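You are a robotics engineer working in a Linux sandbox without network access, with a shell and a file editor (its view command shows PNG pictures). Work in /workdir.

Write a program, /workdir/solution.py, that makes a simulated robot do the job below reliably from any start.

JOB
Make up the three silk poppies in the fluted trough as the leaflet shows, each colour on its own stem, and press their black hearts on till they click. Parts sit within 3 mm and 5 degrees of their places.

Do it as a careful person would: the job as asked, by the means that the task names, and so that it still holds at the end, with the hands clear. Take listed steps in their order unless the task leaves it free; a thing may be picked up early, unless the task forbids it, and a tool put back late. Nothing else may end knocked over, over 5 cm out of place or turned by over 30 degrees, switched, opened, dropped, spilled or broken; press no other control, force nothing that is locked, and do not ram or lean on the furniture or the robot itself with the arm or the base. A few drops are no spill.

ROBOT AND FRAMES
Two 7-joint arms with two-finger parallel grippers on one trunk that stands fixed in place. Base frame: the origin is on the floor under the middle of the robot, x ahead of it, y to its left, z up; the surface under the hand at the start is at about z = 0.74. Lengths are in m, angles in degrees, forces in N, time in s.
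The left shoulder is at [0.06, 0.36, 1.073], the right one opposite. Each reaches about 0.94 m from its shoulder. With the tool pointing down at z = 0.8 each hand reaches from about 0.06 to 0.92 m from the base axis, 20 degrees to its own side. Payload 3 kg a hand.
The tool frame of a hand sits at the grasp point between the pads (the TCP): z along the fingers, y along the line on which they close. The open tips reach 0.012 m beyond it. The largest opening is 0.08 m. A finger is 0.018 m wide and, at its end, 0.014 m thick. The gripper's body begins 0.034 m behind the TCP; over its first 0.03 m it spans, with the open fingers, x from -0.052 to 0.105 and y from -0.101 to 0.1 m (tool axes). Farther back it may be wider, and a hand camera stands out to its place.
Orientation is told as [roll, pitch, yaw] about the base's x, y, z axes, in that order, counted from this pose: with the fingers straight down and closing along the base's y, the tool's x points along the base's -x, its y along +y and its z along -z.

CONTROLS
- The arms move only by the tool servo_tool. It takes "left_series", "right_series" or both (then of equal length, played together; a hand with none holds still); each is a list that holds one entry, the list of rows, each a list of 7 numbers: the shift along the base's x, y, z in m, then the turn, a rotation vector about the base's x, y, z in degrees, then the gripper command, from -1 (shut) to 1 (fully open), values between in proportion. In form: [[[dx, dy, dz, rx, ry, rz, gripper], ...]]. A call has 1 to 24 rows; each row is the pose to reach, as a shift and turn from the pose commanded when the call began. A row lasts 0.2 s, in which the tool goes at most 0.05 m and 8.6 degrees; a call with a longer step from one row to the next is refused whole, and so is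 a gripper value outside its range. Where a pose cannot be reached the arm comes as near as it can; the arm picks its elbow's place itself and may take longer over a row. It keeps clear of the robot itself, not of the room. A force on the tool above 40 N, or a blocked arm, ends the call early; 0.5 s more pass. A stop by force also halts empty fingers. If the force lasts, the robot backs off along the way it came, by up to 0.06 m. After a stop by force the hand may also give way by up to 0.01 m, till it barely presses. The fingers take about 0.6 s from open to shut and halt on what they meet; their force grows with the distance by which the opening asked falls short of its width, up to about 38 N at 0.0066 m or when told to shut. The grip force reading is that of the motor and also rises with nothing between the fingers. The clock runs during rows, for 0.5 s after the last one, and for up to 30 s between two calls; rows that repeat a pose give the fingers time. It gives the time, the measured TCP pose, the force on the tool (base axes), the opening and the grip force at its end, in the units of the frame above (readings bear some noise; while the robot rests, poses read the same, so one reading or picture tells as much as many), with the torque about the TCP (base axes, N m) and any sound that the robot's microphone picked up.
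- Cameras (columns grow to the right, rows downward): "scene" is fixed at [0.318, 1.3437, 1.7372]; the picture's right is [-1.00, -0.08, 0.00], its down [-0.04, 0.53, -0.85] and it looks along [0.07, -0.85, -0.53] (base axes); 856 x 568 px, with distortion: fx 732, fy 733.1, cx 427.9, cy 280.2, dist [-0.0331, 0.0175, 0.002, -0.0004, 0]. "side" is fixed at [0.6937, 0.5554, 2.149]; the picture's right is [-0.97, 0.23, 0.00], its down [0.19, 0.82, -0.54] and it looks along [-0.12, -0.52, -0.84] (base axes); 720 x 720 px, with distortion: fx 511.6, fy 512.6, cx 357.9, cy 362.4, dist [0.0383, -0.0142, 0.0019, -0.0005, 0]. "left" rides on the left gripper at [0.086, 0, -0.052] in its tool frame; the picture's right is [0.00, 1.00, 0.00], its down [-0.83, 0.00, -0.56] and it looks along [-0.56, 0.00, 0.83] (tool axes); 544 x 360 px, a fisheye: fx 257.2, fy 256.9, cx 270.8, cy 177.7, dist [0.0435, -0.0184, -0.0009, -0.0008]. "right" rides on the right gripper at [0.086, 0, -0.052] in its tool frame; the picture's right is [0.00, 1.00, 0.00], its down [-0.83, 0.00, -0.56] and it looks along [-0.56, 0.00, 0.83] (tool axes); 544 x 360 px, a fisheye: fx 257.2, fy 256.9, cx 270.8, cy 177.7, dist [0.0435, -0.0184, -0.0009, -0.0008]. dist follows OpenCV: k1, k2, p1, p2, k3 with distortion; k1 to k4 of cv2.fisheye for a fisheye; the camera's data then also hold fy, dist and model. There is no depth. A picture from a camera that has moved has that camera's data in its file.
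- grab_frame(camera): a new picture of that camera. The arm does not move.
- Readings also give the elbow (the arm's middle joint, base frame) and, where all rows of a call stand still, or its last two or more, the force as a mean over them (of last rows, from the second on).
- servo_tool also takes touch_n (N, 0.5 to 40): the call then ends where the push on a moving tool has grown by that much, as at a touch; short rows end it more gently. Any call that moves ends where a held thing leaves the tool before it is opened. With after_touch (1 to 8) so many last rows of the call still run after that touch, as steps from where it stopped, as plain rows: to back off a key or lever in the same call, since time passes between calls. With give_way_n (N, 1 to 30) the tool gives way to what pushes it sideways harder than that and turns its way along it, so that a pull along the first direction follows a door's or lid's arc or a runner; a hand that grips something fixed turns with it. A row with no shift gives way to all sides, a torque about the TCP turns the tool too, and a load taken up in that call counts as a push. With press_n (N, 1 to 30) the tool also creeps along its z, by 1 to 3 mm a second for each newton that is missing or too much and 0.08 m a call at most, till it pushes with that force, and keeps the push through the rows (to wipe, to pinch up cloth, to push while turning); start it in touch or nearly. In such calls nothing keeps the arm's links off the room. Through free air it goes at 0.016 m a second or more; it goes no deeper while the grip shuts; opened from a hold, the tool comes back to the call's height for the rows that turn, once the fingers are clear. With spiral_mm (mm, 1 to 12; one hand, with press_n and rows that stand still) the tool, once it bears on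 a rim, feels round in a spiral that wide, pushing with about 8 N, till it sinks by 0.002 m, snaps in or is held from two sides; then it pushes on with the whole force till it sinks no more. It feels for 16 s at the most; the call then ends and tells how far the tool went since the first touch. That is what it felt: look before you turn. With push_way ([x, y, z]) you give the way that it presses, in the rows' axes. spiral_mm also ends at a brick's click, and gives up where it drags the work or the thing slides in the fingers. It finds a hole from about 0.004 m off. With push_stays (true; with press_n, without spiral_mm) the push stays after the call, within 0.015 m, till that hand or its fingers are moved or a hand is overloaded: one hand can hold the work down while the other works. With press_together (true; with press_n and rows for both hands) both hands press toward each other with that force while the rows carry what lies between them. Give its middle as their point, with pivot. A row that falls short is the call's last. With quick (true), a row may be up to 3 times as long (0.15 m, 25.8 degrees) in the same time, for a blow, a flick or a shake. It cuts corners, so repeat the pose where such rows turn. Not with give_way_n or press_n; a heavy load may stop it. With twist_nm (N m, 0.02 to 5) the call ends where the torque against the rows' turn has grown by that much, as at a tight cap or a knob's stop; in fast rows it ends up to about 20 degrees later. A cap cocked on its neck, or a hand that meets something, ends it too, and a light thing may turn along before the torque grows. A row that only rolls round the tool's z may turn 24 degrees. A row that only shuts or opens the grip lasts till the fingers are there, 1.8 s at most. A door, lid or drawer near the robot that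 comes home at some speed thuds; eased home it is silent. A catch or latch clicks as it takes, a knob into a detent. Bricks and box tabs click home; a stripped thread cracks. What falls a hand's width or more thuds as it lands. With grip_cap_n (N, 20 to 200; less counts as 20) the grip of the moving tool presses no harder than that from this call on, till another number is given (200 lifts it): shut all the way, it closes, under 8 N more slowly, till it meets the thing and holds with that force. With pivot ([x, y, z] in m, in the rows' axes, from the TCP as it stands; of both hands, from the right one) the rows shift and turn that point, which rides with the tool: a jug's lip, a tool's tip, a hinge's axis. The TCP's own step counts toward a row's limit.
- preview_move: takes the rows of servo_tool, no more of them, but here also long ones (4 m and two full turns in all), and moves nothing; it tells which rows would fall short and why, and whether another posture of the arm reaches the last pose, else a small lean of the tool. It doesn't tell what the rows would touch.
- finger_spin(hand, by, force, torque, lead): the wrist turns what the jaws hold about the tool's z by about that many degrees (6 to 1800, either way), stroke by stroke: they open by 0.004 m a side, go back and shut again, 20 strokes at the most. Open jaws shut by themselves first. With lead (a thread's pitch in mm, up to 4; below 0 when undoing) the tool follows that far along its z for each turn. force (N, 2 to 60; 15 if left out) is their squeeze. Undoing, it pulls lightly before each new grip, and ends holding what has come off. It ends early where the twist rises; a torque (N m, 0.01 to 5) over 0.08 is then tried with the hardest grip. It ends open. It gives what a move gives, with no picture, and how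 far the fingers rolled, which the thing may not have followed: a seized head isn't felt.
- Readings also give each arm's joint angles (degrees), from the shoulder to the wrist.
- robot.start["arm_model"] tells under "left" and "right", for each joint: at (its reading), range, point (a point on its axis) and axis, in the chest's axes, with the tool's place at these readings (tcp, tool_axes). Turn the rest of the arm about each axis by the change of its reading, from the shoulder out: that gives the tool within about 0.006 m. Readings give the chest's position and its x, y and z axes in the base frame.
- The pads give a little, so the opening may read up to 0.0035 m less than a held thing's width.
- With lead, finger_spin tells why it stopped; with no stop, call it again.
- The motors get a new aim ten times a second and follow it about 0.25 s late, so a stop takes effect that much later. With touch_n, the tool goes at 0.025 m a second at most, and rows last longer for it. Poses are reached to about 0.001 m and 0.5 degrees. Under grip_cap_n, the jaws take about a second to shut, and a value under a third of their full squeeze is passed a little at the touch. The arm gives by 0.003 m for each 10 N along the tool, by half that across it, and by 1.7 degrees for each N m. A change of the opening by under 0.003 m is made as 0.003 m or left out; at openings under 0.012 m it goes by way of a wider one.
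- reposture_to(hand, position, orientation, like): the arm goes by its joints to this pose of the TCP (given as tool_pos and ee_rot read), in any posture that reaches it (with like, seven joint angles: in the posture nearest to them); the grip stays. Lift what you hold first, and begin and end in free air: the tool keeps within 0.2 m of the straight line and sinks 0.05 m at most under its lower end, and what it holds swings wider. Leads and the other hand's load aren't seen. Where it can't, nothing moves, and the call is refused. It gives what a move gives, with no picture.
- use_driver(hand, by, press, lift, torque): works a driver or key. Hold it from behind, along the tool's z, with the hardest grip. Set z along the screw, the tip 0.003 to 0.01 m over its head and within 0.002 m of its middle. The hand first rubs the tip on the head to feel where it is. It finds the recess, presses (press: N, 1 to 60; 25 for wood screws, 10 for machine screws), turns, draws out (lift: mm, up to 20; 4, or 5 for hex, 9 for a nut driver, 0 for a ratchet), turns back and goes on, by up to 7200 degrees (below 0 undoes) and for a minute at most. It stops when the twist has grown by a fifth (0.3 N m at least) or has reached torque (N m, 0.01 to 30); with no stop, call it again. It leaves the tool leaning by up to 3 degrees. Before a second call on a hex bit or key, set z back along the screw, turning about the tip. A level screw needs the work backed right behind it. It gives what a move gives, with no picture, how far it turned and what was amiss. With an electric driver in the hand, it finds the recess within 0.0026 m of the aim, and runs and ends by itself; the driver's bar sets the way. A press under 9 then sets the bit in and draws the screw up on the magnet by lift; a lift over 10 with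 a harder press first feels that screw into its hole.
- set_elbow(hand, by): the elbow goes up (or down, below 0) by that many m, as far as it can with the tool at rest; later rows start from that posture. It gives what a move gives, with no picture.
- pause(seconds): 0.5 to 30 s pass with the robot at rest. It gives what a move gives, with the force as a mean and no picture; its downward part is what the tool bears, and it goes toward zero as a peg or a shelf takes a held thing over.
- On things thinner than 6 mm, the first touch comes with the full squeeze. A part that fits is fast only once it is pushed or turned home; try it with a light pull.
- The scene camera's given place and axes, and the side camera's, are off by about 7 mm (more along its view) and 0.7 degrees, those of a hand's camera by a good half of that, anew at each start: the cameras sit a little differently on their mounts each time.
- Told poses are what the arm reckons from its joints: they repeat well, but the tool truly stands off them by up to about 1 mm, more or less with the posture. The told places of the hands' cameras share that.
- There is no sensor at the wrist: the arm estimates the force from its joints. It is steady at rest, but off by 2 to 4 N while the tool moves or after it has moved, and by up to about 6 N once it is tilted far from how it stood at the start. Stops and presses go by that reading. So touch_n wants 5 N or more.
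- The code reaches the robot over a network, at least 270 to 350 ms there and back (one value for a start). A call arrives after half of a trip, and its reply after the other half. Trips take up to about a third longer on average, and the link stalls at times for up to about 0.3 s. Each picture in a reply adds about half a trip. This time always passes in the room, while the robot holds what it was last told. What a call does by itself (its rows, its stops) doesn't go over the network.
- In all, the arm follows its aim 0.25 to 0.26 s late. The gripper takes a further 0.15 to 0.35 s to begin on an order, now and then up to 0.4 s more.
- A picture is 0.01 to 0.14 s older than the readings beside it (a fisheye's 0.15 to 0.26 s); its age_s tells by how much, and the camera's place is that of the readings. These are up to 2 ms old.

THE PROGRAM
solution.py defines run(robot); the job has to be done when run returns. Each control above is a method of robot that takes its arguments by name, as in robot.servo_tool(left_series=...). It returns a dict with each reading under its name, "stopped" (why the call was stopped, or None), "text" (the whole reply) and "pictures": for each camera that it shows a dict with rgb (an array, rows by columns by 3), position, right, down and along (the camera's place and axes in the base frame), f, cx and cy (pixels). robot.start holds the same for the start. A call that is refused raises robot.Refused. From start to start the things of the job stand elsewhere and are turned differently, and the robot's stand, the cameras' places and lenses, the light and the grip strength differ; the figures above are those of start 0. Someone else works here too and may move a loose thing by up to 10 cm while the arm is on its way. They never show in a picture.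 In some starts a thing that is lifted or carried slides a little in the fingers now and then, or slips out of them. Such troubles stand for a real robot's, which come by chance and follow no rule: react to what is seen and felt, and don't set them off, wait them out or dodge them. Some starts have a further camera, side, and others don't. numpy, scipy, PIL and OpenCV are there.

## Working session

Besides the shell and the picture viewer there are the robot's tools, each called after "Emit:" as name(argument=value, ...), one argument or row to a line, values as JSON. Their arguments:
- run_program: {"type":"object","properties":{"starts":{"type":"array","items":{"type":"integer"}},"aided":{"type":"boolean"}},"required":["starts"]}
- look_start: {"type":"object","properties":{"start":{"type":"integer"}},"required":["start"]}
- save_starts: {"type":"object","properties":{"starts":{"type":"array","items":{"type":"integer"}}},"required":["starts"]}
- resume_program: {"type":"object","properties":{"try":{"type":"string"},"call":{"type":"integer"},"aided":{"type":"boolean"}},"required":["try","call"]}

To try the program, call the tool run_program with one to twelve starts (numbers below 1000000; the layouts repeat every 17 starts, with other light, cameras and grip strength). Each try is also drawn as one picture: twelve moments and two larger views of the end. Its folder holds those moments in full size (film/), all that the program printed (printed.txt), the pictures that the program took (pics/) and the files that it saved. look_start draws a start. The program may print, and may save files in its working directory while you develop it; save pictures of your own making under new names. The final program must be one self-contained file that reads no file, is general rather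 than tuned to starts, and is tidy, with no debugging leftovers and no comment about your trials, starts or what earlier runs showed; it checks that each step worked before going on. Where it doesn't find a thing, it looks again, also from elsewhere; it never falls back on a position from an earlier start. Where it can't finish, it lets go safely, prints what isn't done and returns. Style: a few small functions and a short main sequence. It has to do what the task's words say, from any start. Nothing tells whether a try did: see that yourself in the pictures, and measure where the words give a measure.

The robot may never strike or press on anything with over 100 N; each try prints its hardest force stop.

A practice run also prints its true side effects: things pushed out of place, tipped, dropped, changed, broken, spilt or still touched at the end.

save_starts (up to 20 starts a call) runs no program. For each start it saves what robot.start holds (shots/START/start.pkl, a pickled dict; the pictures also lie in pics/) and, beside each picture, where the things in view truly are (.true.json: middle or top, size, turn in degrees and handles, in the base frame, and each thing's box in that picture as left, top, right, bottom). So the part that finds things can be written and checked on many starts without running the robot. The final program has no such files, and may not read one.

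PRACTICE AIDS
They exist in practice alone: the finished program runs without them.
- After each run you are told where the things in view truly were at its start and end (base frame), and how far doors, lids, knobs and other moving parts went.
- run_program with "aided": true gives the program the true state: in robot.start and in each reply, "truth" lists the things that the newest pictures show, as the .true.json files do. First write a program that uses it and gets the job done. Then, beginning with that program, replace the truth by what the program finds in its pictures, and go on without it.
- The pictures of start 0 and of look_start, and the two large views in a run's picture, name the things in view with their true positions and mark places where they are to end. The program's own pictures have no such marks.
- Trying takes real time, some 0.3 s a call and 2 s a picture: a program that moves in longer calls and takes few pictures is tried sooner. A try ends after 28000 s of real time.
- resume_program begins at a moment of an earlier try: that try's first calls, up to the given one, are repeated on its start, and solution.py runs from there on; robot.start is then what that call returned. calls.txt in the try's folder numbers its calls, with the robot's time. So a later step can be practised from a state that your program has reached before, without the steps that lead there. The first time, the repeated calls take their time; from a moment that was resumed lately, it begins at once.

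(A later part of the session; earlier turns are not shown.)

```bash
cd /workdir && wc -l src/*.py && cat src/a_geometry.py src/b_shapes.py src/c_camera.py
```

```text
   80 src/a_geometry.py
  107 src/b_shapes.py
  154 src/c_camera.py
   85 src/d_survey.py
  132 src/e_arm.py
  186 src/f_bench.py
  121 src/g_plan.py
  215 src/h_work.py
   68 src/j_job.py
 1148 total
"""Makes up three silk poppies in the trough, as the leaflet shows.

Everything is found with the hand cameras, by laying models of the parts over their outlines in the pictures.
A part and the pin that it goes on are each measured from the same two places relative to the hand, so that
the errors of the camera cancel. Poses are 4 x 4 matrices; a thing's z runs up its axis from its foot.
"""
import copy
import itertools

import cv2
import numpy as np
from scipy import ndimage
from scipy.spatial import cKDTree
from scipy.spatial.transform import Rotation

TABLE = 0.74
UP = np.array([0.0, 0.0, 1.0])


class Trouble(Exception):
    """A step did not work out."""


# ---------------------------------------------------------------- geometry

def unit(vectors):
    return vectors / np.maximum(np.linalg.norm(vectors, axis=-1, keepdims=True), 1e-12)


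def wrap(angle, period=360):
    return (angle + period / 2) % period - period / 2


def frame(position=(0, 0, 0), yaw=0, pitch=0):
    pose = np.eye(4)
    pose[:3, :3] = Rotation.from_euler("yz", [pitch, yaw], degrees=True).as_matrix()
    pose[:3, 3] = position
    return pose


def tool_frame(position, heading, tilt):
    """The hand faces `heading` and leans back by `tilt`, which lowers its camera."""
    return frame(position, heading, 180 - tilt)


def heading_of(tool):
    return np.degrees(np.arctan2(-tool[0, 1], tool[1, 1]))


def tilt_of(tool):
    return np.degrees(np.arctan2(-tool[2, 0], -tool[2, 2]))


def yaw_of(pose):
    return np.degrees(np.arctan2(pose[1, 0] - pose[0, 1], pose[0, 0] + pose[1, 1]))


def lean_of(pose):
    return np.degrees(np.arccos(np.clip(pose[2, 2], -1, 1)))


def place(pose, points):
    return np.asarray(points) @ pose[:3, :3].T + pose[:3, 3]


def shifted(pose, shift):
    moved = pose.copy()
    moved[:3, 3] += shift
    return moved


def turned(pose, rotation, about):
    """The pose turned by a rotation vector (degrees) about a point."""
    turn = np.eye(4)
    turn[:3, :3] = Rotation.from_rotvec(rotation, degrees=True).as_matrix()
    return shifted(turn @ shifted(pose, -about), about)


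def turn_between(start, end):
    return Rotation.from_matrix(end[:3, :3] @ start[:3, :3].T).as_rotvec(degrees=True)


# ---------------------------------------------------------------- the parts (sizes in mm)

RIM = np.array([102, 107, 105, 99, 92, 89, 81, 86, 91, 93, 99, 105, 106, 102, 99, 99, 100, 95, 78, 78,
                89, 100, 105, 104, 100, 100, 105, 105, 98, 86, 76, 83, 97, 100, 99, 99, 104, 107, 106, 101,
                92, 85, 77, 85, 91, 96, 99, 105, 106, 103, 99, 99, 99, 94, 79, 84, 95, 100, 98, 98, 102]) / 100


def sweep(radii, heights):
    angles = np.linspace(0, 2 * np.pi, radii.shape[1])
    return np.stack([radii * np.cos(angles), radii * np.sin(angles), heights], -1)


def lathe(*profile, sides=24):
    return sweep(*np.array(profile, float).T[..., None].repeat(sides + 1, -1))


def petals(radii, heights):
    """Five petals: a bowl through four points of its profile, cut off along the wavy rim."""
    out = np.linspace(0, 1, 7)[:, None] * RIM
    return sweep(*(np.polyval(np.polyfit(np.linspace(0, 1, 4), values, 3), out) for values in (radii, heights)))


def blade(side):
    out, across = np.meshgrid((1 - np.cos(np.linspace(0, np.pi, 15))) / 2, [-1, 0, 1])
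    return np.stack([side * (6 + 29.7 * out), 15.6 * across * np.sqrt(out - out ** 2), 5.1 + 10.6 * out + 1 - 2 * across ** 2], -1)


def rod(length, collar):
    steps = [(3.36, 0, collar - 8), (6.15, collar, collar), (3.36, collar + 2, length - 27), (1.9, length - 27, length - 3)]
    profile = [(radius, z) for radius, low, high in steps for z in np.linspace(low, high, 1 + int(high - low) // 6)]
    return lathe((0, 0), *profile, (1.45, length), (0, length), sides=12)


def tip(length):
    """The last of a stem, counted from its top."""
    return lathe((0, -length), *((1.9, z) for z in np.linspace(-length, -3, 5)), (1.45, 0), (0, 0), sides=12)


def slab(low, high, step=6):
    """A box, as a stack of rings round its z."""
    xs, ys, zs = (np.linspace(a, b, 2 + int(b - a) // step) for a, b in zip(low, high))
    ring = [(x, ys[0]) for x in xs] + [(xs[-1], y) for y in ys] + [(x, ys[-1]) for x in xs[::-1]] + [(xs[0], y) for y in ys[::-1]]
    lid = np.array([(x, ys.mean()) for x, _ in ring])
    return np.array([np.insert(np.array(rim), 2, z, 1) for rim, z in [(lid, zs[0]), *((ring, z) for z in zs), (lid, zs[-1])]])


class Shape:
    """A mesh. `hold` is the height at which it is gripped, `width` its width there, and `spin` the turn that
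    makes it look the same again (0 if it is round)."""

    def __init__(self, *grids, hold=0, width=0, spin=0):
        self.hold, self.width, self.spin = hold / 1000, width / 1000, spin
        self.points = np.concatenate([grid.reshape(-1, 3) for grid in grids]) / 1000
        self.height, self.middle = self.points[:, 2].max(), (self.points.min(0) + self.points.max(0)) / 2
        self.sparse = self.points[np.unique(np.rint(self.points / 0.005), axis=0, return_index=True)[1]]
        quads, first = [], 0
        for grid in grids:
            index = first + np.arange(grid.size // 3).reshape(grid.shape[:2])
            quads.append(np.stack([index[:-1, :-1], index[:-1, 1:], index[1:, 1:], index[1:, :-1]], -1).reshape(-1, 4))
            first += index.size
        self.quads = np.concatenate(quads)


SHAPES = {
    "short stem": Shape(rod(136, 63.5), hold=98, width=6),
    "medium stem": Shape(rod(166, 74.5), hold=128, width=6),
    "long stem": Shape(rod(196, 86), hold=158, width=6),
    "leaves": Shape(lathe((0, 0), (7.3, 0), (7.3, 14), (0, 14)), blade(1), blade(-1), hold=13, width=14, spin=180),
    "calyx": Shape(lathe((0, 0), (7.2, 0), (9.25, 3), (9.5, 9), (0, 9)), hold=6, width=17),
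    "ring": Shape(lathe((0, 0), (7.8, 0), (7.8, 5), (0, 5)), petals((7.07, 17.59, 24.26, 28.78), (1.38, 7.52, 10.55, 14.72)),
                  hold=10, width=55.5, spin=72),
    "cup": Shape(lathe((0, 0), (7.8, 0), (7.8, 4), (0, 4)), petals((6.11, 15.44, 18.55, 19.86), (2.2, 10.2, 16.1, 22.1)),
                 hold=16.5, width=36, spin=72),
    "heart": Shape(lathe((0, 0), (7.1, 0), (7.1, 17.5), (7.8, 19), (7.3, 20.5), (4, 22.3), (0, 23)), hold=20, width=14),
    "tip for leaves": Shape(tip(27), lathe((0, -55), *((3.36, z) for z in np.linspace(-55, -27, 6)), (0, -27))),
    "tip for ring": Shape(tip(18), lathe((0, -27), (7.2, -27), (9.25, -24), (9.5, -18), (0, -18))),
    "tip for cup": Shape(tip(13)),
    "tip for heart": Shape(tip(9)),
    "foot": Shape(lathe((0, 0), (2.4, 0), *((3.36, z) for z in np.linspace(1.2, 24, 7)), (0, 24))),
    "crown": Shape(lathe((0, 18), (7.5, 18), (7.8, 19), (7.3, 20.5), (4, 22.3), (0, 23))),
    "foam": Shape(slab((-118, -28, 53.5), (118, 28, 53.5)), hold=52, spin=180),
    "eyelet": Shape(lathe((0, 0), (7.4, 0))),
    "trough": Shape(slab((-124, -34, 0), (124, 34, 54)), hold=44, width=68),
    "rack": Shape(slab((-78, -18, 0), (78, 18, 30))),
    "leaflet": Shape(place(frame(pitch=31), slab((0, -214, 0), (1, 214, 310), step=9))),
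    "disc": Shape(place(frame((0, 0, 40), pitch=-59), lathe((0, 0), (21, 0))), hold=40, width=42),
    "pads": Shape(slab((-9, 40, -4.85), (7.8, 49.6, 10.5)), slab((-9, -49.6, -4.85), (7.8, -40, 10.5))),
}
SHAPES["tip for calyx"] = SHAPES["tip for leaves"]


class Thing:
    def __init__(self, kind, colour, pose=None):
        self.kind, self.colour, self.pose, self.shape = kind, colour, pose, SHAPES[kind]

    def __str__(self):
        return f"{self.colour} {self.kind}"

    def points(self):
        return place(self.pose, self.shape.sparse)

    def covers(self, points, margin):
        """Whether any of these points comes this near to the ground that the thing stands over."""
        off = np.abs(place(np.linalg.inv(self.pose), points) - self.shape.middle) - np.ptp(self.shape.sparse, axis=0) / 2
        return bool((np.linalg.norm(np.maximum(off[..., :2], 0), axis=-1) <= margin).any())


# ---------------------------------------------------------------- pictures

SWELL = 0.4
CAMERA_AT = np.array([0.0863, 0.0, -0.052])
CAMERA_AXES = np.array([[0, 1, 0], [-0.827, 0, -0.5622], [-0.5622, 0, 0.827]])


def ramp(values, low, high):
    return np.clip((values - low) / (high - low), 0, 1)


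class View:
    """A hand camera's picture. `mount` is the camera's offset from its told place, `white` the table's colour."""

    def __init__(self, picture, gap, mount, white):
        self.picture, self.gap, self.white = picture, gap, white
        self.rgb = picture["rgb"].astype(np.float32)
        told = np.array([picture["right"], picture["down"], picture["along"]], float)
        self.tool = np.eye(4)
        self.tool[:3, :3] = Rotation.from_matrix(told.T @ CAMERA_AXES).as_matrix()
        self.tool[:3, 3] = picture["position"] - self.tool[:3, :3] @ CAMERA_AT
        self.camera = np.eye(4)
        self.camera[:3, :3] = CAMERA_AXES.T
        self.camera[:3, 3] = CAMERA_AT
        self.camera = self.tool @ mount @ self.camera
        self.tints = {}
        rows, columns = np.indices(self.rgb.shape[:2])
        self.clear = (np.hypot(columns - picture["cx"], rows - picture["cy"]) < 272).astype(np.uint8)
        self.clear[:3] = self.clear[-3:] = self.clear[:, :3] = self.clear[:, -3:] = 0

    def seen_from(self, pose):
        """The same view, with coordinates counted in the frame `pose`."""
        view = copy.copy(self)
        view.camera = np.linalg.inv(pose) @ self.camera
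        return view

    def without(self, *clouds):
        """The same view, blind where the convex hulls of these points cover it."""
        view = copy.copy(self)
        view.clear = self.clear.copy()
        for points in clouds:
            cv2.fillConvexPoly(view.clear, cv2.convexHull(np.rint(self.project(points)).astype(np.int32)), 0)
        return view

    def project(self, points):
        lens, local = self.picture, (points - self.camera[:3, 3]) @ self.camera[:3, :3]
        radius = np.hypot(local[..., 0], local[..., 1]) + 1e-12
        angle = np.arctan2(radius, local[..., 2])
        bent = angle * np.polyval([*lens["dist"][::-1], 1], np.minimum(angle, 1.25) ** 2)
        return local[..., :2] * (bent / radius)[..., None] * [lens["f"], lens["fy"]] + [lens["cx"], lens["cy"]]

    def sample(self, image, pixels, method=cv2.INTER_LINEAR):
        grid = pixels.reshape(-1, pixels.shape[-2], 2).astype(np.float32)
        return cv2.remap(image, grid, None, method).reshape(pixels.shape[:-1] + image.shape[2:])

    def sees(self, pixels):
        return self.sample(self.clear, pixels, cv2.INTER_NEAREST)

    def tint(self, colour):
        """How much each pixel looks like this colour (0 to 1), whatever the shade that it lies in."""
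        if not self.tints:
            shade = np.log((cv2.GaussianBlur(self.rgb, (0, 0), 0.9) + 4) / (self.white + 4)).astype(np.float32)
            red, blue, light = shade[..., 0] - shade[..., 1], shade[..., 2] - shade[..., 1], shade.mean(-1)
            green = ramp(-red - 0.35 * blue, 0.03, 0.15) * ramp(blue, 0.15, 0.05)
            self.tints.update(
                red=ramp(red, 0.25, 0.5), blue=ramp(blue - red, 0.08, 0.3), green=green,
                cream=ramp(red - blue, 0.17, 0.33) * ramp(red + 0.55 * blue, 0.08, 0.03) * ramp(red, -0.06, 0.02),
                yellow=ramp(-blue, 0.35, 0.65), white=ramp(light, -1.15, -0.8) * (1 - green), dark=ramp(light, -0.3, -1.8),
                black=np.maximum(ramp(light, -0.8, -1.4), ramp(-blue, 0.25, 0.5)))
            self.tints["deep green"] = green * ramp(-red - blue, 0.55, 0.75).clip(0.4)
        return self.tints[colour]


def outline(view, shape, pose, fine=4):
    """The model's outline in the picture: its pixels, their outward normals and the model's points there."""
    pixels = view.project(place(pose, shape.points))
    corner = np.floor(pixels.min(0)) - 2
    canvas = np.zeros(((pixels.max(0) - corner + 3) * fine).astype(int)[::-1], np.uint8)
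    for quad in np.rint((pixels - corner) * fine * 16).astype(np.int32)[shape.quads]:
        cv2.fillConvexPoly(canvas, quad, 1, cv2.LINE_8, 4)
    loops = [loop[:, 0] / fine + corner for loop in cv2.findContours(canvas, cv2.RETR_EXTERNAL, cv2.CHAIN_APPROX_NONE)[0]]
    along = np.concatenate([unit(ndimage.gaussian_filter1d(loop, fine, 0, 1, mode="wrap"))[::6] for loop in loops])
    contour = np.concatenate([ndimage.gaussian_filter1d(loop, fine / 2, 0, mode="wrap")[::6] for loop in loops])
    return contour, along[:, ::-1] * [-1, 1], shape.points[cKDTree(pixels).query(contour)[1]]


def edges(view, colour, pixels, normals, reach):
    """How far along each normal the thing's colour ends in the picture, and how sure that is."""
    steps = np.arange(-reach - 2, reach + 2.1, 0.25)
    lines = np.array([pixels[:, None] + steps[:, None] * normals[:, None] + side * normals[:, None, ::-1] * [-1, 1]
                      for side in (-1, 0, 1)])
    profile = view.sample(view.rgb, lines, cv2.INTER_CUBIC).mean(0)
    slope = 4 * np.linalg.norm(ndimage.gaussian_filter1d(profile, 2.5, 1, 1, mode="nearest"), axis=2)
    tint = view.sample(view.tint(colour), lines).mean(0)
    ends = np.maximum(tint[:, :-16] - tint[:, 16:], 0) * view.sees(lines).min(0)[:, 8:-8]
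    before, here, after = slope[:, 7:-9], slope[:, 8:-8], slope[:, 9:-7]
    sure = (here >= before) * (here >= after) * ramp(here, 1, 7) * ramp(ends, 0, 0.5)
    best = np.arange(len(pixels)), np.argmax(sure * np.sqrt(here) * np.exp(-0.5 * (steps[8:-8] / reach) ** 2), 1)
    bend = np.minimum(before[best] - 2 * here[best] + after[best], -1e-6)
    return steps[8:-8][best[1]] + 0.125 * (before[best] - after[best]) / bend * (sure[best] > 0), sure[best]


def fit(views, thing, pose, spread, reaches=(6, 3, 2, 1.5)):
    """Moves the thing's model from `pose` onto its edges; returns the pose and the share of the outline that fits.

    `spread` tells how far it may be off: along x, y, z (mm) and about them (degrees). A seventh unknown takes up
    how much blur makes the thing look thicker or thinner."""
    scale = np.array(spread) * [1e-3, 1e-3, 1e-3, 1, 1, 1]
    middle = place(pose, UP * thing.shape.hold)

    def moved(change):
        return shifted(turned(pose, (change * scale)[3:], middle), (change * scale)[:3])

    change = np.zeros(6)
    for reach in reaches:
        now, nudged, rows = moved(change), [moved(change + nudge) for nudge in 1e-3 * np.eye(6)], []
        for view in views:
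            pixels, normals, points = outline(view, thing.shape, now)
            motion = np.array([view.project(place(other, points)) for other in nudged]) - view.project(place(now, points))
            rows.append(np.c_[1e3 * (motion * normals).sum(2).T, np.full(len(pixels), SWELL),
                              *edges(view, thing.colour, pixels, normals, reach), view.sees(pixels)])
        rows = np.concatenate(rows)
        slopes, offsets, sure, seen = rows[:, :7], *rows[:, 7:].T
        weights = sure
        for _ in range(8):
            step = np.linalg.solve(slopes.T @ (slopes * weights[:, None]) + np.eye(7), slopes.T @ (weights * offsets) - [*change, 0])
            misses = offsets - slopes @ step
            weights = sure / (1 + (misses / (0.3 * reach)) ** 2)
        change += step[:6]
    return moved(change), np.sum((np.abs(misses) < 0.8) & (sure > 0.2)) / max(seen.sum(), 20)


def grid(radius, step, depth=0):
    across, down = (np.arange(-(size // step), size // step + 1) * step / 1000 for size in (radius, depth))
    return np.stack(np.meshgrid(across, across, down), -1).reshape(-1, 3)


def search(views, thing, poses, shifts):
    """Of these poses and shifts, the one at which the thing's colour best ends at its outline, and how well."""
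    found = []
    for pose in poses:
        total, seen = np.zeros((2, len(shifts)))
        for view in views:
            pixels, normals, points = outline(view, thing.shape, pose, fine=2)
            points = place(pose, points)
            pixels = pixels + view.project(points + shifts[:, None]) - view.project(points)
            inner, outer, tint = pixels - 1.3 * normals, pixels + 2.5 * normals, view.tint(thing.colour)
            visible = view.sees(inner) * view.sees(outer)
            total += ((view.sample(tint, inner) - view.sample(tint, outer)) * visible).sum(1)
            seen += np.maximum(visible.sum(1), len(points) / 3)
        found.append((shifted(pose, shifts[np.argmax(total / seen)]), np.max(total / seen)))
    return max(found, key=lambda pair: pair[1])
```

```bash
cd /workdir && cat src/d_survey.py src/e_arm.py src/f_bench.py
```

```text
# ---------------------------------------------------------------- finding things

BENCH = np.stack(np.meshgrid(np.arange(0.54, 1.13, 0.002), np.arange(-0.56, 0.54, 0.002), [TABLE]), -1)[:, :, 0]


def finger_boxes(gap):
    """Each finger's tip and root as (low, high) corners in the tool's frame."""
    return [np.sort([[-half, side * gap / 2, low], [half, side * (gap / 2 + thick), high]], 0) for side in (1, -1)
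            for half, thick, low, high in ((0.009, 0.014, -0.002, 0.012), (0.01, 0.017, -0.012, 0), (0.011, 0.028, -0.036, -0.012))]


def corners(box):
    return np.array(list(itertools.product(*np.transpose(box))))


def without_hand(view):
    palm = [[[0, y, -0.05], [0.024, y + 0.02, -0.034]] for y in np.arange(-0.1, 0.09, 0.02)]
    return view.without(*(place(view.tool, corners(box)) for box in finger_boxes(view.gap) + palm))


def table_colour(views):
    pixels = np.concatenate([view.sample(view.rgb, at)[view.sees(at) > 0] for view in views
                             for at in [view.project(BENCH[::4, ::4])]])
    return np.median(pixels[pixels.sum(1) > np.percentile(pixels.sum(1), 60)], 0)


def camera_mount(views):
    """How the camera sits off its told place, from where the open finger pads show."""
    views, pads = [view.seen_from(view.tool) for view in views], Thing("pads", "dark")
    pose, _ = search(views[:1], pads, [np.eye(4)], grid(16, 2, 18))
    pose, _ = search(views, pads, [pose], grid(3, 0.75, 3))
    return np.linalg.inv(fit(views, pads, pose, (3, 3, 3, 0.3, 0.3, 0.3), (3, 2, 1.5))[0])


def spots(views, colour, heights, size, count):
    """The places on the bench over which, at these heights, the colour gathers in a patch of about this size."""
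    total, seen = np.zeros((2, *BENCH.shape[:2]))
    for view, height in itertools.product(views, heights):
        pixels = view.project(BENCH + UP * height)
        total += view.sample(view.tint(colour), pixels) * view.sees(pixels)
        seen += view.sees(pixels)
    heat, blur = total / np.maximum(seen, len(heights)), size / 0.008
    heat = ndimage.gaussian_filter(heat, blur) - ndimage.gaussian_filter(heat, 3 * blur)
    peaks = (heat == ndimage.maximum_filter(heat, int(4 * blur) + 3)) & (heat > 0.06)
    return BENCH[peaks][np.argsort(-heat[peaks])[:count]]


def nearest_views(views, point, count=2):
    """The views that show the point best."""
    def worth(view):
        around = view.project(point + grid(20, 10))
        return view.sees(around).mean() / np.linalg.norm(view.camera[:3, 3] - point)
    return sorted(views, key=worth, reverse=True)[:count]


def spins(pose, period, step):
    return [pose @ frame(yaw=yaw) for yaw in np.arange(0, period or 1, step)]


def ends_at_top(views, stem, pose):
    """How clearly the green ends where this stem's top would be (0 to 1)."""
    def green(low, high):
        pixels = [view.project(place(pose, np.linspace(low, high, 6)[:, None] * UP)) for view in views]
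        return sum((view.sample(cv2.dilate(view.tint("green"), None), at) * view.sees(at)).sum()
                   for view, at in zip(views, pixels)) / max(sum(view.sees(at).sum() for view, at in zip(views, pixels)), 1)
    return green(stem.shape.height - 0.018, stem.shape.height - 0.006) - green(stem.shape.height + 0.008, stem.shape.height + 0.02)


def sightings(views, thing):
    """Where things like this one stand upright in the views, as (score, pose)."""
    shape, is_stem = thing.shape, "stem" in thing.kind
    if thing.kind == "foam":
        seeds, step, shifts = spots(views, "green", [shape.height], 0.2, 2), 3, grid(39, 3)
    elif is_stem:
        seeds, step, shifts = spots(views, "green", np.arange(0.04, 0.135, 0.01), 0.006, 6) + UP * 0.004, 1, grid(6, 1.5)
    else:
        seeds, step, shifts = spots(views, thing.colour, [shape.middle[2]], shape.width, 14), 12, grid(10, 2)
    for seed in seeds:
        near = nearest_views(views, seed + UP * shape.hold)
        pose, _ = search(near, thing, spins(frame(seed), shape.spin, step), shifts)
        pose, _ = fit(near, thing, pose, (3, 3, 1, 2, 2, 0) if is_stem else (3, 3, 1, 0, 0, 8), (3, 2, 1.5))
        score = search(near, thing, [pose], grid(0, 1))[1]
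        yield (score + ends_at_top(views, thing, pose)) / 2 if is_stem else score, pose


# ---------------------------------------------------------------- the arms

HAND = np.array([[(-0.024, -0.104, -0.05), (0.024, 0.104, -0.034)], [(-0.033, -0.104, -0.115), (0.033, 0.104, -0.05)],
                 [(-0.053, -0.017, -0.082), (-0.03, 0.017, -0.043)], [(0.03, -0.016, -0.096), (0.08, 0.016, -0.063)],
                 [(0.074, -0.016, -0.082), (0.096, 0.016, -0.047)], [(0.09, -0.016, -0.082), (0.112, 0.016, -0.058)],
                 [(-0.05, -0.05, -0.29), (0.05, 0.05, -0.105)]])
HAND_CORNERS = np.concatenate([corners(box) for box in HAND])
FOREARM = np.array([(back, side * out, radius) for side in (1, -1) for back, out, radius in
                    ((0, 0, 0.06), (0, 0.08, 0.055), (0.08, 0.07, 0.045), (0.15, 0.04, 0.055), (0.22, 0, 0.06))])
OPEN = 0.08


class Arm:
    """`pose` is where the tool was last sent, `held` what it holds and `grip` that thing's pose in the tool's frame.
    `sag` is how much too high the camera sees the held thing, and `doubt` is set when the grip has proved no good."""

    def __init__(self, robot, side):
        self.robot, self.side, self.reply = robot, side, robot.start
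        self.sign = 1 if side == "left" else -1
        self.shoulder = np.add(robot.start["chest position"], (0.06, 0.36 * self.sign, 0))
        self.pose, self.gap, self.held, self.grip = self.measured(), OPEN, None, None
        self.mount, self.white, self.sag, self.doubt = np.eye(4), None, 0, False

    def read(self, name):
        return np.array(self.reply[f"{self.side}_{name}"])

    def measured(self):
        pose = frame(self.read("tool_pos"), pitch=180)
        return turned(pose, Rotation.from_euler("xyz", self.read("ee_rot"), degrees=True).as_rotvec(degrees=True), pose[:3, 3])

    def heading(self, tool):
        """The hand's heading, counted the way round that this arm's last joint can turn."""
        return wrap(heading_of(tool) + 55 * self.sign) - 55 * self.sign

    def path(self, stops, step):
        """The poses on straight lines from here through these stops."""
        poses = []
        for start, end in zip((self.pose, *stops), stops):
            headings, shift = (self.heading(start), self.heading(end)), (end - start)[:3, 3]
            first, last = (frame(yaw=-heading) @ shifted(pose, -pose[:3, 3]) for heading, pose in zip(headings, (start, end)))
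            turn = turn_between(first, last)
            count = int(max(np.linalg.norm(shift) / step, np.hypot(np.ptp(headings), np.linalg.norm(turn)) / 7)) + 1
            poses += [frame(start[:3, 3] + share * shift, np.interp(share, (0, 1), headings)) @ turned(first, turn * share, np.zeros(3))
                      for share in np.arange(1, count + 1) / count]
        return poses

    def go(self, *stops, gap=None, step=0.035, **options):
        """Goes through these poses in straight lines; with none, only works the fingers."""
        self.gap = self.gap if gap is None else min(gap, OPEN)
        poses = self.path(stops, step) or [self.pose] * 2
        for first in range(0, len(poses), 22):
            rows = [[*(pose - self.pose)[:3, 3].tolist(), *turn_between(self.pose, pose).tolist(), float(2 * self.gap / OPEN - 1)]
                    for pose in poses[first:first + 22]]
            self.reply = self.robot.servo_tool(**{f"{self.side}_series": [rows]}, **options)
            self.pose = poses[first + len(rows) - 1]
            if self.reply["stopped"]:
                self.pose = self.measured()
                if "touch_n" not in options or "left the tool" in self.reply["stopped"]:
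                    raise Trouble(f"the {self.side} arm stopped: {self.reply['stopped']}")
                return

    def arrive(self, *stops, **options):
        """Goes through free air, and checks that the hand got there with what it holds."""
        self.go(*stops, **options)
        if np.linalg.norm((self.measured() - self.pose)[:3, 3]) > 0.004:
            self.pose = self.measured()
            raise Trouble(f"the {self.side} arm fell short")
        if self.held and not self.grips(self.held):
            raise Trouble(f"the {self.held} has left the fingers")

    def raise_elbow(self):
        """Left to itself the elbow sinks to one side, move by move."""
        sideways = unit(np.cross(UP, self.wrist(self.pose) - self.shoulder))
        if abs((self.read("elbow") - self.shoulder) @ sideways) > 0.06:
            self.reply = self.robot.set_elbow(hand=self.side, by=0.3)

    def grips(self, thing):
        return self.read("finger_gap") > max(0.0025, thing.shape.width / 3)

    def lag(self):
        """How far the tool stays above where it was sent."""
        return self.read("tool_pos")[2] - self.pose[2, 3]

    def look(self):
        picture = self.robot.grab_frame(camera=self.side)["pictures"][self.side]
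        view = View(picture, self.read("finger_gap"), self.mount, self.white)
        self.pose = view.tool
        return without_hand(view)

    def calibrate(self, views):
        """Learns the camera's colours and true place from its first views, and returns them corrected."""
        self.white = table_colour(views)
        self.mount = camera_mount([View(view.picture, OPEN, self.mount, self.white) for view in views])
        return [without_hand(View(view.picture, OPEN, self.mount, self.white)) for view in views]

    def wrist(self, tool):
        """The middle of the wrist joint, which stands off the tool's axis toward the shoulder."""
        on_axis = tool[:3, 3] - 0.207 * tool[:3, 2]
        inward = self.shoulder - on_axis
        return on_axis + 0.088 * unit(inward - (inward @ tool[:3, 2]) * tool[:3, 2])

    def twist(self, tool):
        """About where the last joint stands."""
        inward = self.shoulder - tool[:3, 3]
        level = self.heading(tool) - np.degrees(np.arctan2(-inward[1], -inward[0]))
        return self.sign * (level + wrap(np.degrees(np.arctan2(inward @ tool[:3, 1], inward @ tool[:3, 0])) - level))

    def slack(self, tool):
        """How much farther the arm could stretch at this pose; negative where it doesn't get there."""
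        if not -200 < self.twist(tool) < 110 or self.sign * tool[1, 3] < -0.22:
            return -1.0
        return 0.716 - np.linalg.norm(self.wrist(tool) - self.shoulder)

    def within(self, tool):
        """The pose, drawn in toward the shoulder as far as it takes to reach it."""
        inward = unit((self.shoulder - self.wrist(tool)) * [1, 1, 0])
        return shifted(tool, inward * np.clip(1.2 * (0.002 - self.slack(tool)), 0, 0.15))

    def clearance(self, tool, gap, points):
        """How far hand, camera and forearm keep from the table and from these points."""
        wrist = self.wrist(tool)
        back = unit(self.shoulder + 0.1 * UP - wrist)
        balls = wrist + FOREARM[:, :2] @ np.array([back, unit(np.cross(tool[:3, 2], back))])
        boxes = np.concatenate([HAND, finger_boxes(gap)])
        local = (points - tool[:3, 3]) @ tool[:3, :3]
        local = local[(np.abs(local[:, :2]) < 0.14).all(1) & (local[:, 2] < 0.04), None]
        outside = np.maximum(np.maximum(boxes[:, 0] - local, local - boxes[:, 1]), 0)
        tall = points[points[:, 2] > wrist[2] - 0.1, None]
        return min(np.sqrt((outside ** 2).sum(2).min(initial=1)), (np.linalg.norm(tall - balls, axis=2) - FOREARM[:, 2]).min(initial=1),
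                   2 * (place(tool, HAND_CORNERS)[:, 2].min() - TABLE))


# ---------------------------------------------------------------- what stands where

HOLE_TOP, HOLE_DEPTH = 0.0525, 0.0345
STEM_FLOORS = [TABLE + 0.004, TABLE + HOLE_TOP - HOLE_DEPTH]  # in the rack and in the trough
FLOWERS = [("medium stem", "blue", 0.085), ("long stem", "cream", 0.0), ("short stem", "red", -0.085)]
STEPS = ["stem", "leaves", "calyx", "ring", "cup", "heart"]
TURN = {"leaves": 25, "ring": 0, "cup": 36}                                           # against the trough
CARRY = {"leaves": 0.02, "calyx": 0.024, "ring": 0.016, "cup": 0.011, "heart": 0.0045}  # down the tip, before letting go
SEAT = {"calyx": 0.027, "ring": 0.018, "cup": 0.013, "heart": 0.009}                    # under the stem's top
COLLAR = {"short stem": 0.0655, "medium stem": 0.0765, "long stem": 0.088}


class Flower:
    """`parts` are the things that are in place, the stem first; `along` is its hole's place in the trough."""

    def __init__(self, stem, colour, along):
        self.stem, self.colour, self.along, self.parts = stem, colour, along, []
        self.arm, self.clicked = None, False

    def __str__(self):
        return f"{self.colour} poppy"

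    def needs(self, step):
        return self.stem if step == "stem" else step, self.colour if step in ("ring", "cup") else "black" if step == "heart" else "green"

    def top(self):
        return np.append(self.parts[0].pose[:2, 3], self.seat("stem") + SHAPES[self.stem].height)

    def seat(self, kind):
        """The height at which a part's foot comes to rest."""
        on_stem = 0 if "stem" in kind else COLLAR[self.stem] if kind == "leaves" else SHAPES[self.stem].height - SEAT[kind]
        return TABLE + HOLE_TOP - HOLE_DEPTH + on_stem


class Bench:
    """`home` is the trough's own place while it is slid aside; `foreseen` are things to plan round that aren't there yet."""

    def __init__(self, robot):
        self.arms = [Arm(robot, "left"), Arm(robot, "right")]
        self.flowers = [Flower(*flower) for flower in FLOWERS]
        self.trough, self.rack, self.leaflet = Thing("trough", "cream"), Thing("rack", "cream"), Thing("leaflet", "white")
        self.loose = [Thing(*flower.needs(step)) for step in STEPS for flower in self.flowers]
        self.foreseen, self.home = [], None

    def hole(self, along):
        return place(self.trough.pose, (along, 0, HOLE_TOP))

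    def leaflet_yaw(self, part):
        return yaw_of(self.trough.pose) + TURN.get(part.kind, 0)

    def in_sight(self, kind, colour):
        things = [thing for thing in self.loose if (thing.kind, thing.colour) == (kind, colour) and thing.pose is not None]
        if not things:
            raise Trouble(f"the {colour} {kind} is not to be seen")
        return things

    def mounted(self):
        return [part for flower in self.flowers for part in flower.parts]

    def points(self, *skip):
        """Points on everything that could be in the way."""
        skip = [*skip, *(arm.held for arm in self.arms)]
        things = [self.trough, self.rack, self.leaflet, *self.loose, *self.mounted(), *self.foreseen]
        return np.concatenate([np.full((1, 3), 9.0)] + [thing.points() for thing in things if thing.pose is not None and thing not in skip])

    def holder(self):
        return next((arm for arm in self.arms if arm.held), None)

    def find_trough(self, tours):
        score, pose = max((sighting for views in tours for sighting in sightings(views, Thing("foam", "green"))),
                          key=lambda sighting: sighting[0], default=(0, None))
        if score < 0.35:
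            raise Trouble("the trough is not to be seen")
        pose = frame((*pose[:2, 3], TABLE), wrap(yaw_of(pose) + 90, 180) - 90)
        if self.trough.pose is None or np.linalg.norm((pose - self.trough.pose)[:2, 3]) > 0.007:
            for part in self.mounted():
                part.pose = pose @ np.linalg.inv(self.trough.pose) @ part.pose
            self.trough.pose = pose

    def find_leaflet(self, views):
        """The leaflet is told by the red and the blue poppy that are printed side by side near its lower edge."""
        best = 0.8
        reds, blues = (list(sightings(views, Thing("disc", colour))) for colour in ("red", "blue"))
        for (red_score, red), (blue_score, blue) in itertools.product(reds, blues):
            across = (red - blue)[:2, 3]
            score = red_score + blue_score - 50 * abs(np.linalg.norm(across) - 0.127)
            if score > best and across[1] > 0.09:
                best, yaw = score, np.degrees(np.arctan2(-across[0], across[1]))
                self.leaflet.pose = frame((*red[:2, 3], TABLE), yaw) @ frame((-0.024, 0.036, 0))
        if self.leaflet.pose is None:
            raise Trouble("the leaflet is not to be seen")

    def is_taken(self, thing, pose):
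        """Whether something that is known already stands where this thing seems to be."""
        middle = place(pose, UP * min(thing.shape.hold, thing.shape.height / 2))
        large = [self.leaflet] if "stem" in thing.kind else [self.leaflet, self.trough, self.rack]
        return (any(other.covers(middle, thing.shape.width / 3) for other in large if other.pose is not None)
                or np.linalg.norm(self.points() - middle, axis=1).min() < 0.011)

    def find_loose(self, tours):
        """Gives each loose thing the best sighting of its kind that nothing else accounts for."""
        wanted = [thing for thing in self.loose if thing not in [arm.held for arm in self.arms]]
        for thing in wanted:
            thing.pose = None
        for _, alike in itertools.groupby(wanted, str):
            alike = list(alike)
            seen = [sighting for views in tours for sighting in sightings(views, alike[0])]
            for score, pose in sorted(seen, key=lambda sighting: -sighting[0]):
                if alike and score > 0.45 and not self.is_taken(alike[0], pose):
                    alike.pop().pose = pose
            self.find_rack()

    def find_rack(self):
        """The rack is what the three stems first stand in."""
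        feet = [thing.pose[:3, 3] for thing in self.loose if "stem" in thing.kind and thing.pose is not None]
        if self.rack.pose is None and len(feet) == 3:
            row = max((a - b for a, b in itertools.combinations(feet, 2)), key=np.linalg.norm)
            self.rack.pose = frame((*np.mean(feet, 0)[:2], TABLE), np.degrees(np.arctan2(row[1], row[0])))

    def free_spots(self, part):
        """Bare places at which a part can be set down: two that both hands reach, and one to either side."""
        places = BENCH[::5, ::5].reshape(-1, 3)
        free = np.minimum(cKDTree(self.points(part)[:, :2]).query(places[:, :2])[0], 0.085) - (places[:, 0] < 0.595)
        found = []
        for wish in ((0.64, 0.06), (0.64, -0.06), (0.7, 0.3), (0.7, -0.3)):
            best = np.argmax(free - 0.3 * np.linalg.norm(places[:, :2] - wish, axis=1))
            found += [places[best]] if free[best] > 0.04 else []
            free -= np.linalg.norm(places - places[best], axis=1) < 0.05
        return found


def rest_pose(arm, y=0.4):
    return tool_frame((0.62 if arm.held else 0.57, arm.sign * y, 1.02), 0, 12)


def travel(bench, arm, end, gap=None):
    """Takes the hand to a pose by the lowest way that keeps clear of everything."""
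    start, points = arm.pose, bench.points()
    tree, opening = cKDTree(points), max(gap or 0, arm.read("finger_gap"))

    def clear(pose):
        room = arm.clearance(pose, opening, points) if arm.slack(pose) > -0.004 else -1
        return min(room, tree.query(place(pose @ arm.grip, arm.held.shape.sparse))[0].min()) if arm.held else room

    def margin(route):
        return min(clear(pose) - min(0.025, *(room + 0.2 * np.linalg.norm((pose - near)[:3, 3]) for near, room in ends))
                   for pose in arm.path(route, 0.015))

    ends = [(pose, clear(pose) - 0.004) for pose in (start, end)]
    routes = [[end]] if np.linalg.norm((end - start)[:3, 3]) < 0.1 or min(start[2, 3], end[2, 3]) > 0.87 else []
    for back, height in itertools.product((0, 0.08, 0.16), np.arange(0.88, 1.17, 0.04)):
        over = [arm.within(shifted(pose, (-back * (pose[0, 3] > 0.64), 0, max(height - pose[2, 3], 0)))) for pose in (start, end)]
        routes.append([*over, end])
    route = next((route for route in routes if margin(route) > 0), None) or max(routes, key=margin)
    if margin(route) < -0.015:
        raise Trouble(f"the {arm.side} hand has no clear way")
    arm.raise_elbow()
    arm.arrive(*route, gap=gap)


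def call_on(bench, arm):
    """Clears the way for this arm."""
    for other in bench.arms:
        if other is not arm and np.linalg.norm((other.pose - rest_pose(other))[:3, 3]) > 0.02:
            travel(bench, other, rest_pose(other))


def without_held(view, arm):
    return view.without(place(view.tool @ arm.grip, arm.held.shape.sparse * [1.15, 1.15, 1])) if arm.held else view


def survey(bench, sideways=0.0):
    """Looks over the whole bench with both hands and finds the trough and everything loose."""
    tours = []
    for arm in bench.arms:
        call_on(bench, arm)
        views = []
        for y in (0.08, 0.24, 0.4):
            travel(bench, arm, rest_pose(arm, y + sideways), None if arm.held else OPEN)
            views.append(without_held(arm.look(), arm))
        tours.append(arm.calibrate(views) if arm.white is None else views)
    bench.find_leaflet(tours[0] + tours[1])
    bench.find_trough(tours)
    bench.find_loose(tours)
```

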